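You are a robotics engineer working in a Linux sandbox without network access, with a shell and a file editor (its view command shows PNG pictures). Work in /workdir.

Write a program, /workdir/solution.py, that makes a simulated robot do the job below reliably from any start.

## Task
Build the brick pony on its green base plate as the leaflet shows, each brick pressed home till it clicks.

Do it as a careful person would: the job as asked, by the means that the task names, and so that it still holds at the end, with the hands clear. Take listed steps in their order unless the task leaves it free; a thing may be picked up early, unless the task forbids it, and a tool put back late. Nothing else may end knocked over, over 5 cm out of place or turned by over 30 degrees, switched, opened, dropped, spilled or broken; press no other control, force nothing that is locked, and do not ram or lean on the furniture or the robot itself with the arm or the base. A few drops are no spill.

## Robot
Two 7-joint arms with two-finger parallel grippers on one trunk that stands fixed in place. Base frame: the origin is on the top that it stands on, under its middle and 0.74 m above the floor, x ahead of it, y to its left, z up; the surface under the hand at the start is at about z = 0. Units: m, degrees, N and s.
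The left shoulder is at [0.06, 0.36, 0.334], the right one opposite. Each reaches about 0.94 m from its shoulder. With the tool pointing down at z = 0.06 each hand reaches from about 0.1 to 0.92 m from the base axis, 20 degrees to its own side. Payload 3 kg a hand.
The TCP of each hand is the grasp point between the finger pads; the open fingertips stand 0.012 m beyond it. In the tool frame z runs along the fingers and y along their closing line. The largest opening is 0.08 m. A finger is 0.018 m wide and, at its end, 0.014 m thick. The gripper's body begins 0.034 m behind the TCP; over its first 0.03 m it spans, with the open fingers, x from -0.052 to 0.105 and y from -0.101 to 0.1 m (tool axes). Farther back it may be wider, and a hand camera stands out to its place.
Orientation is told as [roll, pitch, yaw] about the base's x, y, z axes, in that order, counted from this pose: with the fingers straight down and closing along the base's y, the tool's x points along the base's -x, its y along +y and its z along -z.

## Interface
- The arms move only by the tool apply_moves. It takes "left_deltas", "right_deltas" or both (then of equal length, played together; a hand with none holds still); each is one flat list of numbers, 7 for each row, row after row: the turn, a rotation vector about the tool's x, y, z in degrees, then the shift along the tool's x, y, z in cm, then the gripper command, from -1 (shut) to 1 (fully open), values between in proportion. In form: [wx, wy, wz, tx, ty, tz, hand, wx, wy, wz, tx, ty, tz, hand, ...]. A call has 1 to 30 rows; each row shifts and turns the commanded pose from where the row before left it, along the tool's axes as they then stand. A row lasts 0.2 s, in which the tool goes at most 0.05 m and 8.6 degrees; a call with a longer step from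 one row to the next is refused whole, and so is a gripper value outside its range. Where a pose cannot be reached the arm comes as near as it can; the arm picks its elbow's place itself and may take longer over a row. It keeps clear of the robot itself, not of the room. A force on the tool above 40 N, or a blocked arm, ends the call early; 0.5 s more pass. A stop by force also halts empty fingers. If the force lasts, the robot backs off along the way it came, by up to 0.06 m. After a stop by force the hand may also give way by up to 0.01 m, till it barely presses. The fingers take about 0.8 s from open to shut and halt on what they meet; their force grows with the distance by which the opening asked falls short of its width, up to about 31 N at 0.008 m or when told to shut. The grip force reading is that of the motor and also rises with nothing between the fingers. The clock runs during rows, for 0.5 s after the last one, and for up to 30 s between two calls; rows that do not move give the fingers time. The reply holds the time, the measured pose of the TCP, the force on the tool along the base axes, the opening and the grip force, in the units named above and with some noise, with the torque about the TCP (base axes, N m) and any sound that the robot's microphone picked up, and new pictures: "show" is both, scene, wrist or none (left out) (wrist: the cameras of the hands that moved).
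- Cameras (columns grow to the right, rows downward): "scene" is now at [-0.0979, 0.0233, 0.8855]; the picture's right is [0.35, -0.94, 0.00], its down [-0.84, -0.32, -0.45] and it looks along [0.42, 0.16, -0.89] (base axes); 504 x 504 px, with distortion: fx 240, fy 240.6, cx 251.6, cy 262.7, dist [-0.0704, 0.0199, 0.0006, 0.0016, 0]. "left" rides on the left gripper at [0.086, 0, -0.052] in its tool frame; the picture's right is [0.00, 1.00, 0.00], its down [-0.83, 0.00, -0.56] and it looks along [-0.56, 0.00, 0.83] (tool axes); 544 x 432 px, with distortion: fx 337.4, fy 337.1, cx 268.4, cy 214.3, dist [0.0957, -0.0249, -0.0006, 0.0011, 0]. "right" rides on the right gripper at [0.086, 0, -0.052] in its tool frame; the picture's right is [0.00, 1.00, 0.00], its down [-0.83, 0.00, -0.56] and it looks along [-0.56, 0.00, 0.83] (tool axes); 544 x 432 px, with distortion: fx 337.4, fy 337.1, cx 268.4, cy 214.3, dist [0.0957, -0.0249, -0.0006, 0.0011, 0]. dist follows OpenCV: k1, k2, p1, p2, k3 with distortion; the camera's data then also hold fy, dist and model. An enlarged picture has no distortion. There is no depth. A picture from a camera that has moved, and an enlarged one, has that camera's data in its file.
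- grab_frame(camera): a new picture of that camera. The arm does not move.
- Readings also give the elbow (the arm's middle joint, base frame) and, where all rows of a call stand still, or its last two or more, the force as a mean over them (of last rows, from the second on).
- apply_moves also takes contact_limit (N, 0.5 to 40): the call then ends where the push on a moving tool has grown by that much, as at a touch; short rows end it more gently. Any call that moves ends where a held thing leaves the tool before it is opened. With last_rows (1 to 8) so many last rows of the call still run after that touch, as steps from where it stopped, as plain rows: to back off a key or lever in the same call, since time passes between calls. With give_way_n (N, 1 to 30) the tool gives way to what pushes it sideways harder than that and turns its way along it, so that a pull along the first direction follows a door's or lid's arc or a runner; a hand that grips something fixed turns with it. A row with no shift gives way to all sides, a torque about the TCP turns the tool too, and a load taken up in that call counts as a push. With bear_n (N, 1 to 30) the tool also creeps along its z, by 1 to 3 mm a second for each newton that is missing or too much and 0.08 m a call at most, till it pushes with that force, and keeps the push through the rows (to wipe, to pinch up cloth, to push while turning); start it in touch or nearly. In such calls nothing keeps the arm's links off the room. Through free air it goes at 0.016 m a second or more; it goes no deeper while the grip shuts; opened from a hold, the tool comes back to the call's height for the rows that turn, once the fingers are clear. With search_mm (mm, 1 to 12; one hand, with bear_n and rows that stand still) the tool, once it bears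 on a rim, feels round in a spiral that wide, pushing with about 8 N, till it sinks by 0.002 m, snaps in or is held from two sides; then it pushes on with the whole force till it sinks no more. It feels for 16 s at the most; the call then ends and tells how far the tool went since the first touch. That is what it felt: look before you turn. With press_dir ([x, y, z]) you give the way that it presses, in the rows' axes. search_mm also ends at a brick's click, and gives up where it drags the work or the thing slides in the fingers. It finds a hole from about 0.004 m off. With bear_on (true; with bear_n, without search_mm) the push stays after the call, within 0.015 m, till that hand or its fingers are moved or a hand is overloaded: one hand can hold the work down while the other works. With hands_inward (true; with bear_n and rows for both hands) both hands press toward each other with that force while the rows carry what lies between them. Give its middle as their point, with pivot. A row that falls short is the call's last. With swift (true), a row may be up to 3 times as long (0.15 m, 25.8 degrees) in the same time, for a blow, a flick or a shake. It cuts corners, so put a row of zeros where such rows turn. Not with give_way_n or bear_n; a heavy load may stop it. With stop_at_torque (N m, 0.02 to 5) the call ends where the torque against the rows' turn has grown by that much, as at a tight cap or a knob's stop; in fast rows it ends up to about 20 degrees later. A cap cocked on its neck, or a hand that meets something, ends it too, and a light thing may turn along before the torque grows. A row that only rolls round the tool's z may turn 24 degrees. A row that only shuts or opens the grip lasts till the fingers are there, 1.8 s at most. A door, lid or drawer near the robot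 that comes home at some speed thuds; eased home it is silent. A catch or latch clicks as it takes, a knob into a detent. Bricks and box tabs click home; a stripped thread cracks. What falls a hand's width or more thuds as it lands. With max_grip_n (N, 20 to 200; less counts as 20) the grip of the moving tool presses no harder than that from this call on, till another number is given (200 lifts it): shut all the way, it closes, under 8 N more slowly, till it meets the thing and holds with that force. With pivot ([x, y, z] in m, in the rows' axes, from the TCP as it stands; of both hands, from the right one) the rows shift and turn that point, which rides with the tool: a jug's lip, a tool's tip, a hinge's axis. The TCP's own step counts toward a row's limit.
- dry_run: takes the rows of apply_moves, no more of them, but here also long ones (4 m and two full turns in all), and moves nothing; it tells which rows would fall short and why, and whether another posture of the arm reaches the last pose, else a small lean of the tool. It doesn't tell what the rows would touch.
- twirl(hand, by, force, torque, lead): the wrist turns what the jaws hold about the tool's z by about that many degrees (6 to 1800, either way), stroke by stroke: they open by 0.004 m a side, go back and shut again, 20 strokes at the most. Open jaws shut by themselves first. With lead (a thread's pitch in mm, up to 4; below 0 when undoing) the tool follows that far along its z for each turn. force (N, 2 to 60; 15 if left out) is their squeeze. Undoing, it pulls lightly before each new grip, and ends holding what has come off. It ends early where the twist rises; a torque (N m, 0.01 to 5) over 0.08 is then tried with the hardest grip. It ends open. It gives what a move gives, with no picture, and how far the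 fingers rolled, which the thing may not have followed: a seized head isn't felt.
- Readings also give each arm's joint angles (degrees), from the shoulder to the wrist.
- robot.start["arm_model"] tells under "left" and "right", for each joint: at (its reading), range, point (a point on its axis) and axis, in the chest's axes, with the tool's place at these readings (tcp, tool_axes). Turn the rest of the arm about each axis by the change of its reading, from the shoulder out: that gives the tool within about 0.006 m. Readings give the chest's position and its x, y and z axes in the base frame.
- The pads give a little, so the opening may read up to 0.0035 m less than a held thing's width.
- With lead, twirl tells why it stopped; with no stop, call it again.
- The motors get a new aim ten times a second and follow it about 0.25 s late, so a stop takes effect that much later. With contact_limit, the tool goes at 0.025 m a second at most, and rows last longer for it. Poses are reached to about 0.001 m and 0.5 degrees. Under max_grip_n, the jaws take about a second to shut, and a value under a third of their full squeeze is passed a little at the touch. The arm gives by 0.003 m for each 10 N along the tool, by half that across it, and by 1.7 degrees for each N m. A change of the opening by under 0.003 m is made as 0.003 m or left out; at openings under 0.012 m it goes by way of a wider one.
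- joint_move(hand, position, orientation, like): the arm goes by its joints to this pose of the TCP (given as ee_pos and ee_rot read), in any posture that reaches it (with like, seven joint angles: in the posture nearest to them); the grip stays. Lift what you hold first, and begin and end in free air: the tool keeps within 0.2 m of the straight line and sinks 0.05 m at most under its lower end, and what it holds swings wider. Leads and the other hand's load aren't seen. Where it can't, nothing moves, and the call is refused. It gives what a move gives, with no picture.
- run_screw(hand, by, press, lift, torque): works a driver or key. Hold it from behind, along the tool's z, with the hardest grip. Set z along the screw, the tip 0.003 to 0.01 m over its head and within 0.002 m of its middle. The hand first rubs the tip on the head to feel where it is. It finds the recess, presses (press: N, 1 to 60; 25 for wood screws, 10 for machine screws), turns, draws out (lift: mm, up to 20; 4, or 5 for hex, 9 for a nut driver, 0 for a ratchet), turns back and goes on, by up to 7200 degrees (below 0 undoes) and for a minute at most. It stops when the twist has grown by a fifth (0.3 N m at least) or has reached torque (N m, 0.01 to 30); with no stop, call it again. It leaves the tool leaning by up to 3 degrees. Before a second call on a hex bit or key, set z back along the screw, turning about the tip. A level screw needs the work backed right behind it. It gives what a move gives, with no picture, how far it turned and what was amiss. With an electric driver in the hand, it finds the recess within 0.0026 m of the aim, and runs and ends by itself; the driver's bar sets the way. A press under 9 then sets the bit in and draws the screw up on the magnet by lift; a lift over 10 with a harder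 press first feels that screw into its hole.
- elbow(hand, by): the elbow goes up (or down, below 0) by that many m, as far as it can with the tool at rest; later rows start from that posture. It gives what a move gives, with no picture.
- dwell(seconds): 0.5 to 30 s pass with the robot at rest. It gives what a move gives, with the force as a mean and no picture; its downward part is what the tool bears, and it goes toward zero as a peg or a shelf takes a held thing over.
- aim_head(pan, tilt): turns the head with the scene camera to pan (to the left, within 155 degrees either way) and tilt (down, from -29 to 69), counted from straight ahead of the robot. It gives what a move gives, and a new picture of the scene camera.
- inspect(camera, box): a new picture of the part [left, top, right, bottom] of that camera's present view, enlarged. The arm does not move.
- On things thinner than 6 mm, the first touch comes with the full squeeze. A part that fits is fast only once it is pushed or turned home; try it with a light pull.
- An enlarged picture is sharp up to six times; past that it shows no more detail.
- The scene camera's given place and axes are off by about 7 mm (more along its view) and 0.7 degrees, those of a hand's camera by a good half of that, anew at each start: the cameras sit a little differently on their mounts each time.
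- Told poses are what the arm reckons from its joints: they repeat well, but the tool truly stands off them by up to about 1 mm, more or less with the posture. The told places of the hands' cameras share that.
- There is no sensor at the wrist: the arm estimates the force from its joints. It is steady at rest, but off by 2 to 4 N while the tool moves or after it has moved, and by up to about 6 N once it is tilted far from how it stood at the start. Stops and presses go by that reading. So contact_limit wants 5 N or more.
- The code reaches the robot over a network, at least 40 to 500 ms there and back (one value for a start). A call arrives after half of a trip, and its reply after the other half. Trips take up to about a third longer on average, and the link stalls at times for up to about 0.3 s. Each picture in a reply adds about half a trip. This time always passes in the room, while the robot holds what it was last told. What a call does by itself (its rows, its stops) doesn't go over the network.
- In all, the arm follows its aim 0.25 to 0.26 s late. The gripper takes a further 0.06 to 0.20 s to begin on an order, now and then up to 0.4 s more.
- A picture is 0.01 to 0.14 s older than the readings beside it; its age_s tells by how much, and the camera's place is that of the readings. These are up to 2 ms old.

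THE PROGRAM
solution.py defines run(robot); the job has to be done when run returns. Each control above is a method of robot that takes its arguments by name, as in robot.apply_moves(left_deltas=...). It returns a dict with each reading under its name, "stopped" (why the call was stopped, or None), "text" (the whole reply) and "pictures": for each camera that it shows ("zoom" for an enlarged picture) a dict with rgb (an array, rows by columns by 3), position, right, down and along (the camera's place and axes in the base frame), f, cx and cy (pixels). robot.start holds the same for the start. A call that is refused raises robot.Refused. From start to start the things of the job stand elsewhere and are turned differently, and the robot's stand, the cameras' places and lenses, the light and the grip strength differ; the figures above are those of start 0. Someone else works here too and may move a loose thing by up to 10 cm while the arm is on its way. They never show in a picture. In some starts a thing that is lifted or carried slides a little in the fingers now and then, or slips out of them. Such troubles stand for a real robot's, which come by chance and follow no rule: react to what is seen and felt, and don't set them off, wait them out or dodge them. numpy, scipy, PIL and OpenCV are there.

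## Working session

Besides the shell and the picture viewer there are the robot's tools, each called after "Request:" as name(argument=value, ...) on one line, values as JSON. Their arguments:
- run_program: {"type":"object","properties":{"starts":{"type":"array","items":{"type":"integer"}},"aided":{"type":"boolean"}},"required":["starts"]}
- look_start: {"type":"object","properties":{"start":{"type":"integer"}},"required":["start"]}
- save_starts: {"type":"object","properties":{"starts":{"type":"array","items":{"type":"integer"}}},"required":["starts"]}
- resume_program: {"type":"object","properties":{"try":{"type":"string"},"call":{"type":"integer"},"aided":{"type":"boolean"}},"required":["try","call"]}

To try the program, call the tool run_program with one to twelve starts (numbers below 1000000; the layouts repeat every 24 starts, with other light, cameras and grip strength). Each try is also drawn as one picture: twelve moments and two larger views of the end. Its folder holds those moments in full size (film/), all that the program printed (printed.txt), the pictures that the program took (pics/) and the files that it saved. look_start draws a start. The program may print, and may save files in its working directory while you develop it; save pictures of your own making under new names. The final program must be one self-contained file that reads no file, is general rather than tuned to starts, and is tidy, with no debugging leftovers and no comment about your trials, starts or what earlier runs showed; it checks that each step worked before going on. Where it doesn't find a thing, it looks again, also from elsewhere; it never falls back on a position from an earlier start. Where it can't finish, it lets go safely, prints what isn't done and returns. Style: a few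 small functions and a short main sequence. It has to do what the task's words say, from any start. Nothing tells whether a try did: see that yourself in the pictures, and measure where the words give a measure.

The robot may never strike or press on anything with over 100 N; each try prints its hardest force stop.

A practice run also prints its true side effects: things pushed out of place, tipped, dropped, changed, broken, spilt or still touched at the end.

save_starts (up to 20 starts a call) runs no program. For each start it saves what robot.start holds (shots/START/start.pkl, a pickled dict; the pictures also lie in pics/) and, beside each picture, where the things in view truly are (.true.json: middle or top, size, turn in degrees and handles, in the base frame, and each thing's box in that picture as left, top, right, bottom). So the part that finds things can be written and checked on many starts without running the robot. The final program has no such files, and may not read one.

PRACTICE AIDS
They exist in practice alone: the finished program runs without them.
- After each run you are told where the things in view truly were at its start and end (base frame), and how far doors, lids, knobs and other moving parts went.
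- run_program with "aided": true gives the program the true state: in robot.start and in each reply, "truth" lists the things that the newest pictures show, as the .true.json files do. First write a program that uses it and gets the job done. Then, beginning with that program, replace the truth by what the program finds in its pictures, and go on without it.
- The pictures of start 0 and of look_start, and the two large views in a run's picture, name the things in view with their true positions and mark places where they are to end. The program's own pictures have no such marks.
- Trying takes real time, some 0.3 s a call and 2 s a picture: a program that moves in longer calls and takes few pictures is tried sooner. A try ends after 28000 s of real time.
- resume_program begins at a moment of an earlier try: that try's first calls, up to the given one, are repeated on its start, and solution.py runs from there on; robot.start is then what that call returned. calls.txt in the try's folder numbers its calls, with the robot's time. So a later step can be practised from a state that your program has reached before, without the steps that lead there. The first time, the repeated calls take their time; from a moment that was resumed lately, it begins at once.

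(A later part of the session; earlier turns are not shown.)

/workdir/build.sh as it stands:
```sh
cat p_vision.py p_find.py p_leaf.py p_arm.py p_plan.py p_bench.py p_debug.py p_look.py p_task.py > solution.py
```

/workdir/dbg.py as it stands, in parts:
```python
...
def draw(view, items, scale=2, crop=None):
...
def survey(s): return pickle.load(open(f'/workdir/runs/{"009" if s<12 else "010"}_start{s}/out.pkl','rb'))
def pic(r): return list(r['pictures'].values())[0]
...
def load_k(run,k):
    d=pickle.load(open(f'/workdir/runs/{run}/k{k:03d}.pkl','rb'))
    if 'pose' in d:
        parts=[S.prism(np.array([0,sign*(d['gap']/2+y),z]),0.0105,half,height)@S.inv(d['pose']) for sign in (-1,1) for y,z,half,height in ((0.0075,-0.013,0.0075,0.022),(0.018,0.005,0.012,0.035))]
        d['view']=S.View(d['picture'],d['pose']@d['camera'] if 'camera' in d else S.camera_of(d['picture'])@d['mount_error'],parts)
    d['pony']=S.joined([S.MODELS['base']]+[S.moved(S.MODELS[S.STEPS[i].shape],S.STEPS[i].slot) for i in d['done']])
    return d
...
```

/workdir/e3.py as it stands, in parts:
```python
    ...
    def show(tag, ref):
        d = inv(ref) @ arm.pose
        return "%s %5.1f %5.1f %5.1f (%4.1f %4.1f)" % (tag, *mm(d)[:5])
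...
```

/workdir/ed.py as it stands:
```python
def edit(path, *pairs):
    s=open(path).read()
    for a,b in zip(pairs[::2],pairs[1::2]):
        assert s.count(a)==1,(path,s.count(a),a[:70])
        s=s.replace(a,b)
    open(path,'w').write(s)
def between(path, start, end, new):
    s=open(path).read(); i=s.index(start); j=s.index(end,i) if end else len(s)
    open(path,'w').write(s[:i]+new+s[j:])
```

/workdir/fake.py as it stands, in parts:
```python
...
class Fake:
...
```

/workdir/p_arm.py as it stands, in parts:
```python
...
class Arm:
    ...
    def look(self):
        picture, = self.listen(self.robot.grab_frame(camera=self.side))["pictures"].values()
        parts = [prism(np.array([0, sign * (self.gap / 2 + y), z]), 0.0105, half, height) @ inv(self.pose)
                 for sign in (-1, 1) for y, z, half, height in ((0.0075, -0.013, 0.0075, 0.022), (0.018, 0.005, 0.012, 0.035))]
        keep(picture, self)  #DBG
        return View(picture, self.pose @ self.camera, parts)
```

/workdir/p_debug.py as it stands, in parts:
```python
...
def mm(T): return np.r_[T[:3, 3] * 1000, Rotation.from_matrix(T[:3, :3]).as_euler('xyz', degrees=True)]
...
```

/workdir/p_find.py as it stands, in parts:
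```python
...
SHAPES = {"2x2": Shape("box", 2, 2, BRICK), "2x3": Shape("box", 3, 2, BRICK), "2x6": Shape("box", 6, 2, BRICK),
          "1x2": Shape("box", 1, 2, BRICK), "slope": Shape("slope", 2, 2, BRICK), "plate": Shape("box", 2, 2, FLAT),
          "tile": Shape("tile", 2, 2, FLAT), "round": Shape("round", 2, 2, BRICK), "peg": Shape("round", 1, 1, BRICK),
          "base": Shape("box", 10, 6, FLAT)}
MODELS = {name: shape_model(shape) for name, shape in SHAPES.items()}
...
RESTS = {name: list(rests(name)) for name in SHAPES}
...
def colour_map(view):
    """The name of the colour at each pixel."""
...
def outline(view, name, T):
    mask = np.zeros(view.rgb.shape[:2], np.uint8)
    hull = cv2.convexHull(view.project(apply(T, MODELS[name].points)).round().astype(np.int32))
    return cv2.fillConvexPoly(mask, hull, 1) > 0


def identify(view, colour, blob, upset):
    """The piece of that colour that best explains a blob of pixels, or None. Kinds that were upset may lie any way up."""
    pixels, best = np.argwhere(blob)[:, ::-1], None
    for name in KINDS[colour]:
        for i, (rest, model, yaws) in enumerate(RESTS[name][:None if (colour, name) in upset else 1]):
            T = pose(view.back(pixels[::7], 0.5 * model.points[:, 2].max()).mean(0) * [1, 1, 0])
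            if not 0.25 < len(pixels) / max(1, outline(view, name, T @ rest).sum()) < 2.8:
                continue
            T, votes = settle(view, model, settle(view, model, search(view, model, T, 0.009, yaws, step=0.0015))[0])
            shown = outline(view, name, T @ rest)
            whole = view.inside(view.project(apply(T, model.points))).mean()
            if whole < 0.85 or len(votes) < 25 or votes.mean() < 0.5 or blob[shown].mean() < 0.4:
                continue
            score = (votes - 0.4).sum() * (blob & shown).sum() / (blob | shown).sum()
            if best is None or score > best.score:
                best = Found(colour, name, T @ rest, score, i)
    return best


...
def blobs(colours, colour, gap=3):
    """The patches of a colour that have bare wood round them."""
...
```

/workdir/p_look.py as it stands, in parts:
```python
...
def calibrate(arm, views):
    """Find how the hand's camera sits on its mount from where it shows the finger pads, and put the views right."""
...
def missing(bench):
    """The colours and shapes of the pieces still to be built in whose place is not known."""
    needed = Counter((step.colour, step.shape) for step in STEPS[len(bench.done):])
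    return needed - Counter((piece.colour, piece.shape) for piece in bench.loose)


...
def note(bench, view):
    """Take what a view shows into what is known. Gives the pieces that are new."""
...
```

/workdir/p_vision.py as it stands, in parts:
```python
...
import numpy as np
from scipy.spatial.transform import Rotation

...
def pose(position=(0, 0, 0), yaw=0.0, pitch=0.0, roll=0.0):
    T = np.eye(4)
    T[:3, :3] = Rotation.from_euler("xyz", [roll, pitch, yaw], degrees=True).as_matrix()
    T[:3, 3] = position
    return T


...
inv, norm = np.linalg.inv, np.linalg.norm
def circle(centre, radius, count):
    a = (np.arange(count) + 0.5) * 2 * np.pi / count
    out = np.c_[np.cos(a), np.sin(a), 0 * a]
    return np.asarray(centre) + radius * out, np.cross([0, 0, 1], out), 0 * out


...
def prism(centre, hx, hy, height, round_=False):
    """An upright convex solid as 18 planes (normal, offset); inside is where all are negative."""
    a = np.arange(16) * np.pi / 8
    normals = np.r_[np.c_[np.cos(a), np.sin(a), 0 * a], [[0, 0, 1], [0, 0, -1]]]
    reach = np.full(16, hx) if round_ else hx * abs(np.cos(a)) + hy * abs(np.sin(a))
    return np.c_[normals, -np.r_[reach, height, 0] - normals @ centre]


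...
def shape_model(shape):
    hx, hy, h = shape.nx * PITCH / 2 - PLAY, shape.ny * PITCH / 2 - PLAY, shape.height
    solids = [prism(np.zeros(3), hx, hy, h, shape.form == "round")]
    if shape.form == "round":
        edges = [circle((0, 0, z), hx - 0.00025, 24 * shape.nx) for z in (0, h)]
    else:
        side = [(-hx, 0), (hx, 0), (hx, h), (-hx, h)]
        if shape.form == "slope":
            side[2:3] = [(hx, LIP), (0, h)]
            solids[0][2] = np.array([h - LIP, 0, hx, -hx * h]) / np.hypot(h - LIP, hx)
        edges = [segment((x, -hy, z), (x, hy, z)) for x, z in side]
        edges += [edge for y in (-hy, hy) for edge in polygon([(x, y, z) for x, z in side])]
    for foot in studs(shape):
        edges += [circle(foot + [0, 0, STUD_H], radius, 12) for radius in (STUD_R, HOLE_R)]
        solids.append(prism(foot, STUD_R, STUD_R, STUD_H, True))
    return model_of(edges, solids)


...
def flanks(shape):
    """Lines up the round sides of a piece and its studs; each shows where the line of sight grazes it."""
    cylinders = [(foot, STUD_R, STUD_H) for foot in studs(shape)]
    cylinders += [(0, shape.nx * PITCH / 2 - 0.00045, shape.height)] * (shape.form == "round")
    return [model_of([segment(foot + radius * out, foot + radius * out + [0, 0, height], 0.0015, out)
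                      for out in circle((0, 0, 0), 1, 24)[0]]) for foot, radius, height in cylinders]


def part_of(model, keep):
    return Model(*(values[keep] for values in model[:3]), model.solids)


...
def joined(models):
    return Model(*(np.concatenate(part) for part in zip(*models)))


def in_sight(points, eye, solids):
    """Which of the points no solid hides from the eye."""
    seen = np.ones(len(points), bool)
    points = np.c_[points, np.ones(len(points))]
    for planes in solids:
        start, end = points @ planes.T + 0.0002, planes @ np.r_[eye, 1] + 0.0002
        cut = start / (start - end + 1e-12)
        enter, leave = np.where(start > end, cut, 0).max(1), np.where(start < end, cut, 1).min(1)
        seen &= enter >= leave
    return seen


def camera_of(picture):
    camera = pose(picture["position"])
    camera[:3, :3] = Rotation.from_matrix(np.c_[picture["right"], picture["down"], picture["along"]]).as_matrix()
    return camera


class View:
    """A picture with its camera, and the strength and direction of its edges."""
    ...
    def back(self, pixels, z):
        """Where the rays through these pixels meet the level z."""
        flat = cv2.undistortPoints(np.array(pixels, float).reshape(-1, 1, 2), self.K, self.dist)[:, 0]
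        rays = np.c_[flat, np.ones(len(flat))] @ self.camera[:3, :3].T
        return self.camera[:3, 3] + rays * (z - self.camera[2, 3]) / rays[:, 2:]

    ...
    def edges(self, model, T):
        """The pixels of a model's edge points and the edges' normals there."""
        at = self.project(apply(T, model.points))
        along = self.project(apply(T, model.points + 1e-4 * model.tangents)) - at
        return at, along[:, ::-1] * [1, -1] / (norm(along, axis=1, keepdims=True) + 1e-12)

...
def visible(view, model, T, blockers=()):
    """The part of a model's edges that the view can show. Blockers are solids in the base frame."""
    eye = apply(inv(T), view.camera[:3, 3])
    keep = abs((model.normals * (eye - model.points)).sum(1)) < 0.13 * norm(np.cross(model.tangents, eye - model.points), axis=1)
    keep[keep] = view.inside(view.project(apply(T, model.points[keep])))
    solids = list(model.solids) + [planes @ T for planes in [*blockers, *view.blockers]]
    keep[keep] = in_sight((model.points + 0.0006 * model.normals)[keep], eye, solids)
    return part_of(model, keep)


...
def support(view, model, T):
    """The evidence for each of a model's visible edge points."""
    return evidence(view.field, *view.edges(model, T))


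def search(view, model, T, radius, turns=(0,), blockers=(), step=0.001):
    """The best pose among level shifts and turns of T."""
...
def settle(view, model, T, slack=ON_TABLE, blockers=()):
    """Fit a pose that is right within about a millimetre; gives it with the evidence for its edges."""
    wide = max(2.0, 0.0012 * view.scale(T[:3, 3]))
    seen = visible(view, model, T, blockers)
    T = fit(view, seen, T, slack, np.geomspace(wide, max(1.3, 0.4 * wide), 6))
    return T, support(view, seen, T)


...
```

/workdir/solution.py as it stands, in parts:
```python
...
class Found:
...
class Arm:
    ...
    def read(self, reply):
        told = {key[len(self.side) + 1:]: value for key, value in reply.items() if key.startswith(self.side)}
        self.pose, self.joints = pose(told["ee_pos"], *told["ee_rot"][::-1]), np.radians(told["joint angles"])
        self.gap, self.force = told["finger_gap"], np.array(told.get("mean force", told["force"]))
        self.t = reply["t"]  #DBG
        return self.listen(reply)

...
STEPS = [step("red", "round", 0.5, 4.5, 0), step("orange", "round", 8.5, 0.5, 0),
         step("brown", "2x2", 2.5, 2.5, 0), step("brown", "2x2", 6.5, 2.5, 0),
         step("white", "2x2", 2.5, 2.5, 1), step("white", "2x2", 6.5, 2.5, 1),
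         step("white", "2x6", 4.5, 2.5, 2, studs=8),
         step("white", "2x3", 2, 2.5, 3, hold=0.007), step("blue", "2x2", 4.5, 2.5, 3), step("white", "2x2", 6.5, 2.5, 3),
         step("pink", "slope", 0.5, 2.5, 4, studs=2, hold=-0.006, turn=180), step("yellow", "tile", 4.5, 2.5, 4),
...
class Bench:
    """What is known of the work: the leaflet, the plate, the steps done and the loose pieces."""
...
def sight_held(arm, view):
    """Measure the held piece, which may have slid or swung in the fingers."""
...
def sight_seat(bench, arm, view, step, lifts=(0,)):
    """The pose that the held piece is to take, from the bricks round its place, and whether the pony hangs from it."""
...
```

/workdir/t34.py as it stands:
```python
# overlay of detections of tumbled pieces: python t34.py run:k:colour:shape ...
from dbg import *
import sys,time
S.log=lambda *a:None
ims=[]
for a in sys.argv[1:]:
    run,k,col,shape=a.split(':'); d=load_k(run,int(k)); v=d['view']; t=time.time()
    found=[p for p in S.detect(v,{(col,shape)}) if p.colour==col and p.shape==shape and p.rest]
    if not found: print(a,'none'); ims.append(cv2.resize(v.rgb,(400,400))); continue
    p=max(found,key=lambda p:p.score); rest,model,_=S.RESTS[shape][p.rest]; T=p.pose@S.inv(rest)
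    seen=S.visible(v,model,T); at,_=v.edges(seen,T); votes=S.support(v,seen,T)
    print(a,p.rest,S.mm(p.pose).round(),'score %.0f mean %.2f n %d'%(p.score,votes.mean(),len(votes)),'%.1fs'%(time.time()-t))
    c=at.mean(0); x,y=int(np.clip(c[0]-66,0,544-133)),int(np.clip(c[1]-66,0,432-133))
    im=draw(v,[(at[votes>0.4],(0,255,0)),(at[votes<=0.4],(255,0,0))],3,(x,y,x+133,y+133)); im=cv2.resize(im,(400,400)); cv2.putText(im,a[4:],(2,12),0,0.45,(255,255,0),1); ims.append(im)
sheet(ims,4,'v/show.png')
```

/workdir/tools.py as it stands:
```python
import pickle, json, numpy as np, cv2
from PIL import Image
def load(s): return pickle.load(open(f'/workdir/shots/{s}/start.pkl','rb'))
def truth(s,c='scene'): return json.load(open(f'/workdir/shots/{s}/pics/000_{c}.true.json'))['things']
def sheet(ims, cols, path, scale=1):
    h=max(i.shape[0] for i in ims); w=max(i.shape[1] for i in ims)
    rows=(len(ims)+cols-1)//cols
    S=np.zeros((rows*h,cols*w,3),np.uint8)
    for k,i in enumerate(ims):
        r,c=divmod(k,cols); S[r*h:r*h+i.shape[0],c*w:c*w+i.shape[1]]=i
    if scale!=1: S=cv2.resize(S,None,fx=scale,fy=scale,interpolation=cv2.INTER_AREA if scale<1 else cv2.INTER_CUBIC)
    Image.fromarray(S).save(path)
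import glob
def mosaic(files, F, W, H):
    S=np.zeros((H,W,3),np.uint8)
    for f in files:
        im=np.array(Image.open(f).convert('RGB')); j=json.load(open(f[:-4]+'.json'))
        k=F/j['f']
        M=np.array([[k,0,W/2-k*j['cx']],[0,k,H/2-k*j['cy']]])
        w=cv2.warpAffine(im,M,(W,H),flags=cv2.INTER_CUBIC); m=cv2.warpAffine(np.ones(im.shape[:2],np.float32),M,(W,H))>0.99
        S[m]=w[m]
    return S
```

View /workdir/v/show.png

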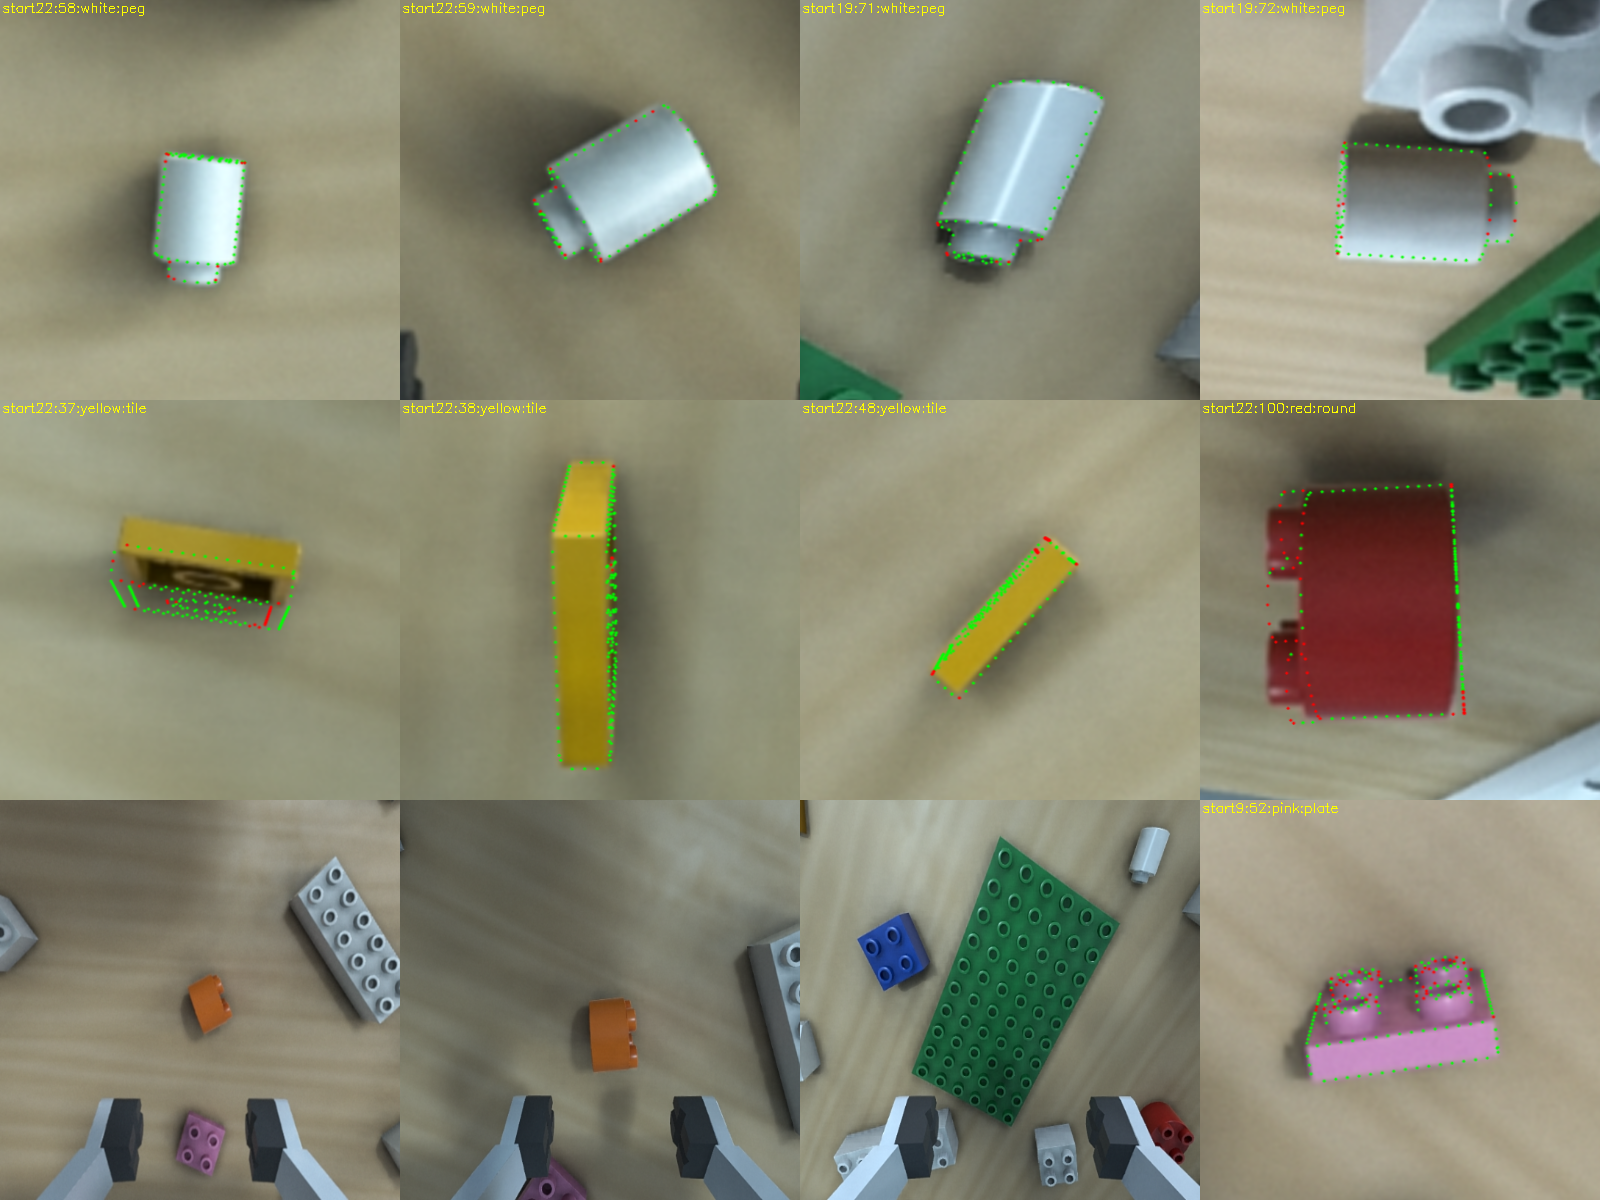

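```bash
cd /workdir && export OMP_NUM_THREADS=1 && python - <<'E'
from dbg import *
S.log=lambda *a:None
ims=[]
for run,k,col,shape in (('022_start19',30,'orange','round'),('022_start19',31,'orange','round'),('022_start22',37,'yellow','tile'),('022_start19',95,'brown','2x2'),('022_start19',93,'brown','2x2'),('022_start22',100,'red','round')):
    d=load_k(run,k); v=d['view']; cm=S.colour_map(v)
    bl=list(S.blobs(cm,col)); print(run,k,[int(b.sum()) for b in bl])
    if not bl: continue
    b=max(bl,key=lambda b:b.sum()); px=np.argwhere(b)[:,::-1]
    for i,(rest,model,yaws) in enumerate(S.RESTS[shape]):
        T=S.pose(v.back(px[::7],0.5*model.points[:,2].max()).mean(0)*[1,1,0])
        T,votes=S.settle(v,model,S.settle(v,model,S.search(v,model,T,0.009,yaws,step=0.0015))[0]); sh=S.outline(v,shape,T@rest)
        print('  ',i,S.mm(T)[[0,1,5]].round(),'%.2f n %d iou %.2f'%(votes.mean(),len(votes),(b&sh).sum()/(b|sh).sum()))
    im=v.rgb.copy(); cv2.drawContours(im,cv2.findContours(b.astype(np.uint8),cv2.RETR_LIST,cv2.CHAIN_APPROX_NONE)[0],-1,(0,0,255),1)
    c=px.mean(0); x,y=int(np.clip(c[0]-66,0,544-133)),int(np.clip(c[1]-66,0,432-133)); ims.append(cv2.resize(im[y:y+133,x:x+133],(266,266)))
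sheet(ims,6,'v/show.png')
E
```

```text
022_start19 30 [2238]
   0 [ 301. -344.   19.] 0.26 n 134 iou 0.79
   1 [ 300. -348.    4.] 0.40 n 139 iou 0.69
   2 [ 299. -348. -155.] 0.45 n 184 iou 0.62
   3 [ 299. -348. -156.] 0.46 n 189 iou 0.61
   4 [ 301. -353. -155.] 0.46 n 190 iou 0.51
   5 [ 300. -350. -156.] 0.44 n 189 iou 0.61
022_start19 31 [4336]
   0 [ 300. -344.   26.] 0.21 n 133 iou 0.74
   1 [ 300. -344.   41.] 0.27 n 144 iou 0.73
   2 [ 300. -348. -154.] 0.37 n 176 iou 0.65
   3 [ 301. -351. -160.] 0.36 n 180 iou 0.59
   4 [ 301. -352. -162.] 0.35 n 185 iou 0.57
   5 [ 301. -352. -162.] 0.35 n 180 iou 0.57
022_start22 37 [1196]
   0 [194. 235.  18.] 0.40 n 83 iou 0.36
   1 [204. 240.   5.] 0.22 n 165 iou 0.37
   2 [205. 240.   7.] 0.69 n 162 iou 0.40
022_start19 95 [5339]
   0 [243. 208.  18.] 0.28 n 208 iou 0.52
   1 [246. 208.  17.] 0.24 n 197 iou 0.50
   2 [253. 215. 104.] 0.74 n 227 iou 0.75
022_start19 93 [2520, 326]
   0 [250. 214.  19.] 0.22 n 213 iou 0.53
   1 [250. 215.  15.] 0.34 n 197 iou 0.52
   2 [253. 214. -78.] 0.48 n 212 iou 0.73
022_start22 100 [4071]
   0 [  95. -178.   33.] 0.26 n 150 iou 0.71
   1 [ 103. -170.    3.] 0.30 n 171 iou 0.79
   2 [ 113. -164.  -61.] 0.47 n 175 iou 0.84
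   3 [ 114. -166.  -51.] 0.62 n 189 iou 0.84
   4 [ 114. -163.  -60.] 0.47 n 177 iou 0.83
   5 [ 113. -164.  -59.] 0.60 n 144 iou 0.85
```

View /workdir/v/show.png

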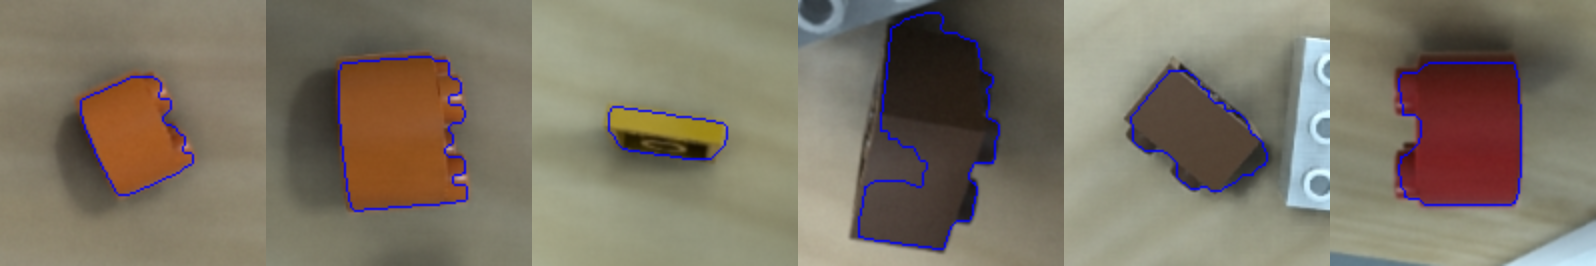

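```bash
cd /workdir && export OMP_NUM_THREADS=1 && cp solution.py sol_a.py && python - <<'E'
from ed import *
edit('p_vision.py',
'from scipy.spatial.transform import Rotation','from scipy.spatial import cKDTree\nfrom scipy.spatial.transform import Rotation',
'''eye, solids)
    return part_of(model, keep)
''','''eye, solids)
    rays = (model.points[keep] - eye) / norm(model.points[keep] - eye, axis=1, keepdims=True)
    doubled = cKDTree(rays).query_pairs(0.0008 / norm(eye), output_type="ndarray")[:, 1]
    return part_of(model, np.delete(np.flatnonzero(keep), doubled))
''',
'"""The part of a model\'s edges that the view can show. Blockers','"""The part of a model\'s edges that the view can show, each spot once. Blockers')
E
sh build.sh; cat > t35.py <<'E'
# compare held and seat fits of two builds on stored hover pictures
from dbg import *
import re,sys,sol_a as A
np.set_printoptions(formatter={'float':lambda x:'%5.2f'%x},linewidth=200)
S.log=A.log=lambda *a:None
for run in sys.argv[1:]:
    for k in [int(m) for m in re.findall(r'\[(\d+) \d+\] held',open(f'runs/{run}/printed.txt').read())]:
        d=load_k(run,k); res=[]
        for M in (A,S):
            v=M.View(d['picture'],d['view'].camera,d['view'].blockers)
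            arm=type('a',(),{})(); arm.pose=d['pose']; arm.load=M.Found('white',d['load'][0],d['load'][1].copy(),1)
            out=[]; M.log=lambda *a: out.append(a)
            b=M.Bench.__new__(M.Bench); b.done=[M.STEPS[i] for i in d['done']]; b.plate=d['plate']
            try: M.sight_held(arm,v); seat,_=M.sight_seat(b,arm,v,M.STEPS[len(b.done)])
            except M.Trouble as t: seat=np.eye(4)
            res.append((arm.load.pose,seat,[a[-1] for a in out]))
        print(run,k,d['load'][0],S.mm(S.inv(res[0][0])@res[1][0])[[0,1,2,5]],S.mm(S.inv(res[0][1])@res[1][1])[[0,1,5]],res[0][2],res[1][2])
E
python t35.py 020_start0 2>&1 | cut -c1-150; python t34.py 022_start22:58:white:peg 022_start19:72:white:peg 022_start22:37:yellow:tile 022_start22:48:yellow:tile 022_start22:100:red:round 022_start19:30:orange:round 022_start19:31:orange:round 022_start19:93:brown:2x2 022_start9:52:pink:plate 2>/dev/null
```

```text
020_start0 36 round [ 0.02 -0.05 -0.02 -0.38] [-0.01 -0.00  0.00] ['0.71', '0.88'] ['0.70', '0.88']
020_start0 41 round [ 0.01  0.00 -0.01 -0.07] [ 0.00 -0.00  0.00] ['0.72', '0.80'] ['0.72', '0.81']
020_start0 48 2x2 [ 0.04 -0.02 -0.02 -0.05] [-0.01  0.00  0.02] ['0.78', '0.84'] ['0.81', '0.84']
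020_start0 55 2x2 [-0.09  0.09  0.07  0.15] [-0.01  0.00  0.00] ['0.74', '0.81'] ['0.77', '0.81']
020_start0 61 2x2 [-0.01 -0.01  0.00 -0.04] [-0.00  0.00  0.01] ['0.86', '0.82'] ['0.89', '0.82']
020_start0 66 2x2 [ 0.01 -0.01 -0.01 -0.00] [-0.04  0.00 -0.01] ['0.79', '0.82'] ['0.82', '0.82']
020_start0 71 2x6 [-0.01 -0.01  0.01 -0.01] [ 0.00  0.01 -0.00] ['0.80', '0.65'] ['0.79', '0.64']
020_start0 76 2x3 [ 0.00  0.00  0.00  0.00] [-0.01  0.00  0.00] ['0.76', '0.77'] ['0.76', '0.77']
020_start0 81 2x2 [ 0.00 -0.00  0.00 -0.00] [-0.01 -0.01  0.01] ['0.79', '0.70'] ['0.79', '0.70']
020_start0 86 2x2 [-0.00  0.00 -0.00  0.00] [ 0.00  0.00  0.01] ['0.81', '0.77'] ['0.85', '0.78']
020_start0 91 slope [-0.10 -0.08  0.06  0.06] [ 0.00 -0.00 -0.01] ['0.85', '0.78'] ['0.86', '0.79']
020_start0 101 tile [ 0.00  0.00  0.00 -0.00] [-0.02  0.01  0.01] ['0.87', '0.77'] ['0.87', '0.75']
020_start0 107 2x2 [-0.01  0.00  0.01  0.01] [ 0.02 -0.00  0.01] ['0.82', '0.81'] ['0.84', '0.82']
020_start0 114 2x3 [ 0.01 -0.03 -0.01  0.07] [-0.04 -0.03 -0.01] ['0.79', '0.43'] ['0.80', '0.52']
020_start0 119 1x2 [ 0.00 -0.02  0.00 -0.03] [-0.01 -0.00  0.00] ['0.81', '0.79'] ['0.81', '0.79']
020_start0 124 slope [-0.06 -0.01  0.05 -0.08] [-0.02 -0.00  0.01] ['0.81', '0.73'] ['0.81', '0.74']
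020_start0 137 slope [-0.01 -0.03 -0.02  0.14] [-0.04 -0.01  0.02] ['0.74', '0.79'] ['0.76', '0.79']
020_start0 142 plate [ 0.07 -0.05  0.04  0.20] [-0.02 -0.01  0.02] ['0.75', '0.72'] ['0.76', '0.75']
020_start0 147 peg [ 0.00 -0.04  0.00  0.00] [-0.04  0.04 -0.02] ['0.60 0.58', '0.58', '0.72'] ['0.58 0.59', '0.59', '0.76']
020_start0 153 peg [ 0.00 -0.03 -0.02  0.00] [-0.03 -0.02 -0.00] ['0.57 0.54', '0.54', '0.70'] ['0.58 0.55', '0.55', '0.73']
022_start22:58:white:peg 2 [247. 327.   7. 166. -90.   0.] score 20 mean 0.81 n 56 0.8s
022_start19:72:white:peg 2 [337.  21.   7. 103. -90.   0.] score 7 mean 0.63 n 56 0.3s
022_start22:37:yellow:tile 2 [208. 243.  16.  17. -90.   0.] score 8 mean 0.60 n 100 0.8s
022_start22:48:yellow:tile 2 [ 196.  238.   16. -173.  -90.    0.] score 22 mean 0.87 n 62 0.8s
022_start22:100:red:round 5 [ 119. -174.   16.  -90.  -22.   32.] score 20 mean 0.67 n 86 0.5s
022_start19:30:orange:round 3 [ 306. -356.   16.  -90.  -68.   25.] score 17 mean 0.61 n 95 0.5s
022_start19:31:orange:round 2 [ 306. -356.   16.  -66.  -90.    0.] score 17 mean 0.62 n 86 0.4s
022_start19:93:brown:2x2 2 [250. 226.  16. 105. -90.   0.] score 25 mean 0.70 n 105 1.2s
022_start9:52:pink:plate 2 [324. 264.  16.  49. -90.   0.] score 23 mean 0.61 n 129 0.8s
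```

```bash
cd /workdir && export OMP_NUM_THREADS=1 && python - <<'E'
from dbg import *
S.log=lambda *a:print(*a)
ims=[]
for run,k in (('020_start0',147),('020_start0',153)):
  for fl in (0,1):
    d=load_k(run,k); v=d['view']
    if fl: S.MODELS['peg']=S.joined([S.shape_model(S.SHAPES['peg']),*S.flanks(S.SHAPES['peg'])])
    else: S.MODELS['peg']=S.shape_model(S.SHAPES['peg'])
    arm=type('a',(),{})(); arm.pose=d['pose']; arm.load=S.Found('white',d['load'][0],d['load'][1].copy(),1)
    S.sight_held(arm,v); T=arm.pose@arm.load.pose; m=S.MODELS['peg']
    seen=S.visible(v,m,T); at,_=v.edges(seen,T); votes=S.support(v,seen,T)
    c=at.mean(0); x,y=int(np.clip(c[0]-50,0,544-100)),int(np.clip(c[1]-50,0,432-100))
    ims.append(draw(v,[(at[votes>0.4],(0,255,0)),(at[votes<=0.4],(255,0,0))],4,(x,y,x+100,y+100)))
sheet(ims,4,'v/show.png')
E
sed -n '/=== step 18/,$p' runs/020_start0/printed.txt | cut -c1-170 | head -60
```

```text
swung? [ 0.88 -0.11 -0.49 -0.    1.7   0.03] 0.58 0.59
held [-0.15  0.12  0.16 -0.02  0.04 -0.  ] 0.59
swung? [ 0.59 -0.14 -0.31  0.03  1.47  0.03] 0.57 0.59
held [-0.1   0.08  0.11 -0.02  0.04  0.  ] 0.59
swung? [ 0.87 -0.15 -0.24  0.01  1.25  0.03] 0.58 0.55
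held [ 0.77 -0.17 -0.15 -0.01  0.12 -0.  ] 0.55
swung? [ 0.85 -0.16 -0.22 -0.    1.28  0.01] 0.59 0.56
held [ 0.87 -0.2  -0.2  -0.01  0.1   0.  ] 0.56
[144 1280] === step 18 white peg
[145 1280] pick white peg left [386.52 297.99  18.    -0.     0.   -60.14] hold [  0.   0.  18.   0.   0. -90.]
[146 1293] piece [ 0.26 -0.75  0.    0.   -0.   -1.14] 0.79
[146 1293] colours {'white': 0.24}
[146 1296] grip 0.0149 [-0.72 -0.43 -0.1   0.1  -0.    0.07] [-0.14 -0.08  1.73]
[147 1304] swung? [-0.04  0.11  0.09 -0.01  0.67 -0.02] 0.60 0.58
[147 1304] held [-0.19  0.12  0.16 -0.01  0.04 -0.  ] 0.58
[147 1304] plate [-0.08 -0.28  0.57  0.25  0.13  0.01] 0.73 near [ 0.03 -0.12 -0.05] 0.72
[148 1307] plate [ 0.38  0.45  0.69  0.32  0.1  -0.08] 0.74 near [ 0.08 -0.12  0.04] 0.70
[148 1310]   miss 2 [-0.44  0.54  0.  ] -0.00 [-0.06 -0.25] [0.5 0.2 0.3]
[148 1311]   push [-0.43  0.25  3.8  -0.16 -0.35  0.04] [0.6 0.5 4.1]
[148 1312]   push [-0.46  0.15  3.8  -0.16 -0.25  0.04] [-1.3  1.6  7. ]
[148 1313]   push [-0.36 -0.25  3.8  -0.16 -0.25  0.04] [-2.2  2.  10. ]
[149 1314] plate [-0.33 -0.13  0.63  0.32  0.2  -0.01] 0.74 near [ 0.15 -0.3   0.1 ] 0.71
[149 1318]   miss 1 [ 0.2  -0.04 -0.06] 0.00 [-0.16  0.09] [-0.2 -0.5  1.1]
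[149 1319]   push [-0.11 -0.04  2.96 -0.16  0.09 -0.52] [ 0.3 -0.6  2.2]
[149 1320]   push [-0.41 -0.02  2.15 -0.06  0.09 -0.52] [-0.1  0.1  5.2]
[149 1321]   push [-0.11 -0.32  1.36 -0.06  0.09 -0.52] [-0.6  0.1  5.7]
[149 1322]   push [-0.11 -0.46  0.66 -0.16  0.09 -0.52] [-1.5  0.2  5.4]
[149 1323] told ['heard: click']
[149 1323]   push [ 0.13 -0.53  0.16 -0.06 -0.01 -0.52] [-1.3  0.2  5.4]
[150 1324] seen 0 [-1.3  0.3  5.4]
[150 1327] === step 19 white peg
[151 1327] pick white peg left [403.5  522.25  18.     0.     0.   -30.73] hold [  0.   0.  18.   0.   0. -90.]
[151 1338] short [ 1.13  0.25 -2.9  -0.2  -0.2  -0.33] [-0.2  0.   0.2]
[152 1339] piece [ 0.09 -0.08 -0.   -0.   -0.    0.53] 0.75
[152 1339] colours {'white': 0.24}
[152 1343] grip 0.0149 [-0.17 -0.55  0.5   0.3   0.    0.1 ] [-1.34 -0.48  1.51]
[153 1352] swung? [ 0.9  -0.14 -0.25  0.01  1.19  0.03] 0.57 0.54
[153 1352] held [ 0.74 -0.18 -0.13 -0.    0.11 -0.  ] 0.54
[153 1352] plate [ 0.31 -0.35  0.73  0.4   0.14 -0.02] 0.71 near [ 0.03 -0.19 -0.08] 0.70
[154 1355] plate [-0.1   0.01  0.33  0.44  0.12 -0.03] 0.74 near [ 0.06 -0.34 -0.01] 0.68
[154 1357]   miss 1 [ 0.16 -0.37 -0.14] -0.00 [-0.19 -0.01] [0.2 0.  0.9]
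[154 1358]   push [-0.07 -0.9   3.04 -0.19 -0.01  0.12] [-0.2  0.2  1.6]
[154 1359]   push [-0.07 -0.9   2.74 -0.19 -0.01  0.12] [-1.3  1.   4.1]
[154 1360]   push [ 0.03 -0.91  1.75 -0.19 -0.01  0.12] [-0.7  0.   4.4]
[154 1361]   push [ 0.14 -1.02  0.55 -0.19 -0.01  0.12] [0.2 0.4 3.5]
[154 1362] told ['heard: click']
[154 1362]   push [ 0.24 -1.23 -0.35 -0.19 -0.01  0.12] [0.6 1.3 6.1]
[155 1363] seen 0 [0.  0.9 6. ]
[156 1370] plate seen [273.99  31.08   0.65   0.36   0.09  -0.05] 0.6826328094292886 0.4102883807340271
[157 1401] short [ 0.24  1.02 -3.75 -0.04  0.5   0.16] [1.07 0.65 2.05]
done 20 0 ................................................................................................................................................................
```

View /workdir/v/show.png

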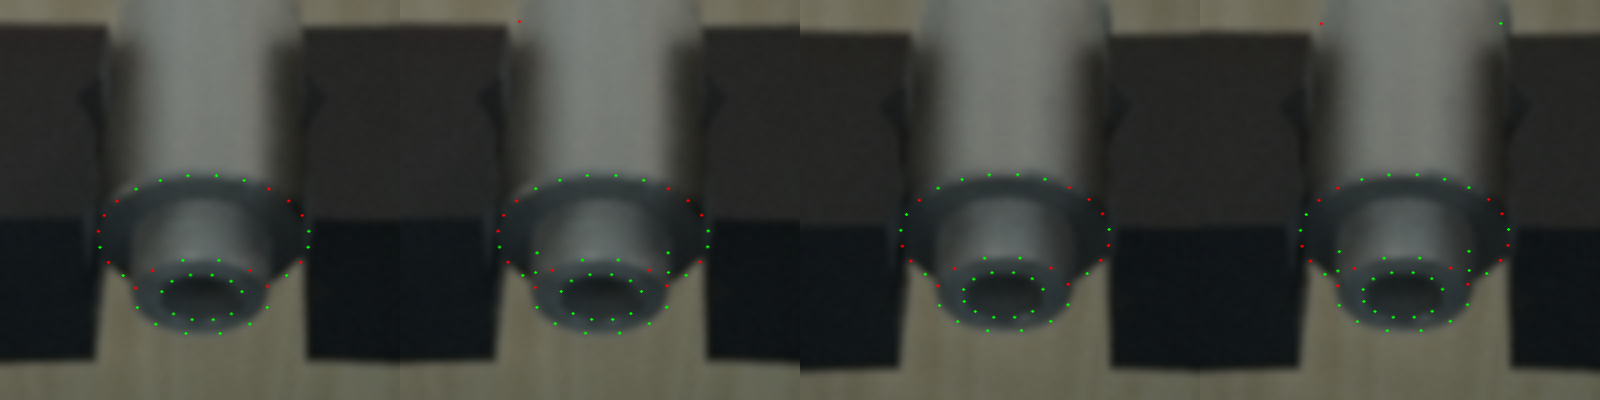

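```bash
cd /workdir && export OMP_NUM_THREADS=1 && python - <<'E'
from ed import *
edit('p_vision.py',
'''    solids = [prism(np.zeros(3), hx, hy, h, shape.form == "round")]
    if shape.form == "round":
        edges = [circle((0, 0, z), hx - 0.00025, 24 * shape.nx) for z in (0, h)]
    else:
''','''    solids = [prism(np.zeros(3), hx, hy, h)]
    if shape.form == "round":
        edges = [circle((0, 0, z), hx - 0.00025, 24 * shape.nx) for z in (0, h)]
        solids = [prism(np.zeros(3), hx - 0.0004, hy, h, True)]
    else:
''')
edit('p_find.py',
'''    pixels, best = np.argwhere(blob)[:, ::-1], None
''','''    pixels, best, stressed = np.argwhere(blob)[:, ::-1], None, copy.copy(view)
    stressed.field = view.field * np.where(cv2.dilate(blob.astype(np.uint8), np.ones((7, 7))), 1, 0.5).astype(np.float32)[..., None]
''',
'search(view, model, T, 0.009, yaws','search(stressed, model, T, 0.009, yaws')
E
sh build.sh; sed -i "s/d=load_k(run,k); res=\[\]/d=load_k(run,k); res=[]\n        if len(sys.argv)>2 and d['load'][0] not in ('peg','round'): continue/" t35.py; python t35.py 020_start0 020_start22 020_start12 020_start17 020_start3 021_start12 2>&1 | cut -c1-170;  python t34.py 022_start22:37:yellow:tile 022_start22:58:white:peg 022_start19:30:orange:round 2>/dev/null
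cat > t27.py <<'E'
# offline survey on stored survey pictures: pad calibration + plate finding + detection
from dbg import *
import sys,time,json
from fake import Fake
np.set_printoptions(formatter={'float':lambda x:'%5.0f'%x},linewidth=200)
S.log=lambda *a: None
S.keep=lambda *a:None
ims=[]
for s in map(int,sys.argv[1:]):
    out=survey(s); b=S.Bench(Fake(S,s)); t=time.time(); allv=[]
    for arm,rs in zip(b.arms,(out[2:7],out[7:12])):
        views=[]
        for r in rs:
            p=pic(r); arm.pose=S.camera_of(p)@S.inv(arm.camera); arm.robot.grab_frame=lambda camera:{'pictures':{camera:p},'text':''}
            views.append(arm.look())
        S.calibrate(arm,views); allv+=views
        for v in views: S.note(b,v)
    extra=S.Counter((p.colour,p.shape) for p in b.loose)-S.Counter((q.colour,q.shape) for q in S.STEPS)
    ex=[min((p for p in b.loose if (p.colour,p.shape)==k),key=lambda p:p.score) for k in extra]
    print(s,'plate',b.plate is not None,'missing',list(S.missing(b).elements()),'extra',[(p.colour,p.shape,p.pose[:2,3]*1000,int(p.score)) for p in ex],'minscore',int(min(p.score for p in b.loose)),'%.0fs'%(time.time()-t),flush=True)
    pickle.dump([(p.colour,p.shape,p.pose,p.score) for p in b.loose],open(f'v/loose{s}.pkl','wb'))
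E
(python t27.py $(seq 0 11) > a.txt 2>&1 &) ; python t27.py $(seq 12 23) > b.txt 2>&1; sleep 20; cat a.txt b.txt
```

```text
020_start0 36 round [-0.04 -0.07  0.01 -0.47] [-0.02  0.00  0.01] ['0.71', '0.88'] ['0.73', '0.88']
020_start0 41 round [-0.03  0.04  0.02 -0.09] [ 0.00 -0.00  0.00] ['0.72', '0.80'] ['0.74', '0.81']
020_start0 147 peg [-0.06 -0.13 -0.08  0.00] [-0.04  0.03 -0.01] ['0.60 0.58', '0.58', '0.72'] ['0.55 0.54', '0.54', '0.76']
020_start0 153 peg [-0.01  0.02  0.02 -0.00] [-0.03 -0.01  0.00] ['0.57 0.54', '0.54', '0.70'] ['0.54 0.51', '0.51', '0.73']
020_start22 17 round [-0.07  0.10  0.07 -0.03] [-0.02  0.04  0.00] ['0.78', '0.81'] ['0.79', '0.80']
020_start22 22 round [-0.16 -0.02  0.09 -0.04] [ 0.00  0.00 -0.00] ['0.74', '0.87'] ['0.76', '0.87']
020_start12 36 round [-0.08 -0.10  0.03 -0.29] [ 0.01 -0.01  0.00] ['0.74', '0.88'] ['0.75', '0.87']
020_start12 41 round [-0.04 -0.00  0.03 -0.11] [ 0.00  0.00  0.01] ['0.74', '0.85'] ['0.76', '0.85']
020_start12 142 peg [ 0.00  0.03  0.04  0.00] [-0.01 -0.02 -0.00] ['0.56 0.53', '0.53', '0.72'] ['0.56 0.53', '0.53', '0.75']
020_start12 148 peg [ 0.01  0.06  0.04  0.00] [ 0.00  0.00  0.00] ['0.63 0.61', '0.61', '0.08'] ['0.63 0.61', '0.61', '0.07']
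020_start12 188 peg [ 0.02  0.08 -0.05 -0.00] [ 0.00  0.00  0.00] ['0.62 0.59', '0.59', '0.44'] ['0.60 0.58', '0.58', '0.46']
020_start12 228 peg [ 0.01 -0.01 -0.01 -0.00] [ 0.00  0.00  0.00] ['0.57 0.56', '0.56', '0.45'] ['0.56 0.55', '0.55', '0.46']
020_start12 268 peg [-0.01  0.07 -0.04 -0.00] [ 0.00  0.00  0.00] ['0.60 0.57', '0.57', '0.44'] ['0.57 0.55', '0.55', '0.47']
020_start17 16 round [ 0.12  0.07  0.07 -0.01] [-0.00  0.00  0.00] ['0.76', '0.82'] ['0.77', '0.83']
020_start17 21 round [-0.04  0.14  0.07 -0.07] [ 0.00  0.01  0.00] ['0.77', '0.89'] ['0.79', '0.90']
020_start3 27 round [-0.01 -0.04  0.01 -0.01] [-0.00 -0.01  0.00] ['0.70', '0.87'] ['0.73', '0.89']
020_start3 32 round [-0.05 -0.07  0.02  0.13] [ 0.00  0.01  0.02] ['0.69', '0.83'] ['0.73', '0.83']
022_start22:37:yellow:tile 2 [204. 240.  16.   6. -90.   0.] score 35 mean 0.82 n 98 0.8s
022_start22:58:white:peg 2 [247. 327.   7. 167. -90.   0.] score 19 mean 0.78 n 56 0.8s
022_start19:30:orange:round 2 [ 307. -356.   16.  -65.  -90.    0.] score 15 mean 0.60 n 86 0.6s
0 plate True missing [] extra [] minscore 12 18s
1 plate True missing [('white', '2x2')] extra [] minscore 16 15s
2 plate True missing [('brown', '2x2'), ('blue', '2x2')] extra [('white', '2x2', array([   60,   138]), 27)] minscore 14 18s
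3 plate True missing [] extra [] minscore 13 18s
4 plate True missing [('white', 'slope')] extra [] minscore 19 17s
5 plate True missing [] extra [] minscore 4 20s
6 plate True missing [] extra [] minscore 15 15s
7 plate True missing [] extra [] minscore 10 18s
8 plate True missing [] extra [] minscore 15 20s
9 plate True missing [] extra [] minscore 12 16s
10 plate True missing [] extra [] minscore 8 20s
11 plate True missing [] extra [] minscore 8 21s
12 plate True missing [('pink', 'slope')] extra [] minscore 9 18s
13 plate True missing [('brown', '2x2')] extra [] minscore 13 18s
14 plate True missing [] extra [('white', 'peg', array([  330,   639]), 4)] minscore 4 21s
15 plate True missing [] extra [] minscore 17 22s
16 plate True missing [] extra [] minscore 7 18s
17 plate True missing [] extra [] minscore 11 17s
18 plate True missing [] extra [] minscore 16 19s
19 plate True missing [('yellow', 'tile')] extra [] minscore 13 21s
20 plate True missing [] extra [] minscore 17 18s
21 plate True missing [('brown', '2x2')] extra [] minscore 14 19s
22 plate True missing [] extra [] minscore 18 20s
23 plate True missing [('orange', 'round')] extra [] minscore 4 17s
```

```bash
cd /workdir && export OMP_NUM_THREADS=1 && python - <<'E'
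from dbg import *
S.log=lambda *a:None
ims=[]
for run,k in (('020_start0',147),('020_start0',153),('020_start12',142),('020_start12',148)):
    d=load_k(run,k); v=d['view']
    arm=type('a',(),{})(); arm.pose=d['pose']; arm.load=S.Found('white',d['load'][0],d['load'][1].copy(),1)
    S.sight_held(arm,v); T=arm.pose@arm.load.pose; m=S.MODELS['peg']
    seen=S.visible(v,m,T); at,_=v.edges(seen,T); votes=S.support(v,seen,T)
    v.rgb=(255*(v.rgb/255.)**0.6).astype(np.uint8)
    c=(at.min(0)+at.max(0))/2; x,y=int(np.clip(c[0]-50,0,544-100)),int(np.clip(c[1]-70,0,432-140))
    ims.append(draw(v,[(at[votes>0.4],(0,255,0)),(at[votes<=0.4],(255,0,0))],4,(x,y,x+100,y+140)))
sheet(ims,4,'v/show.png')
E
```

```text
(no output)
```

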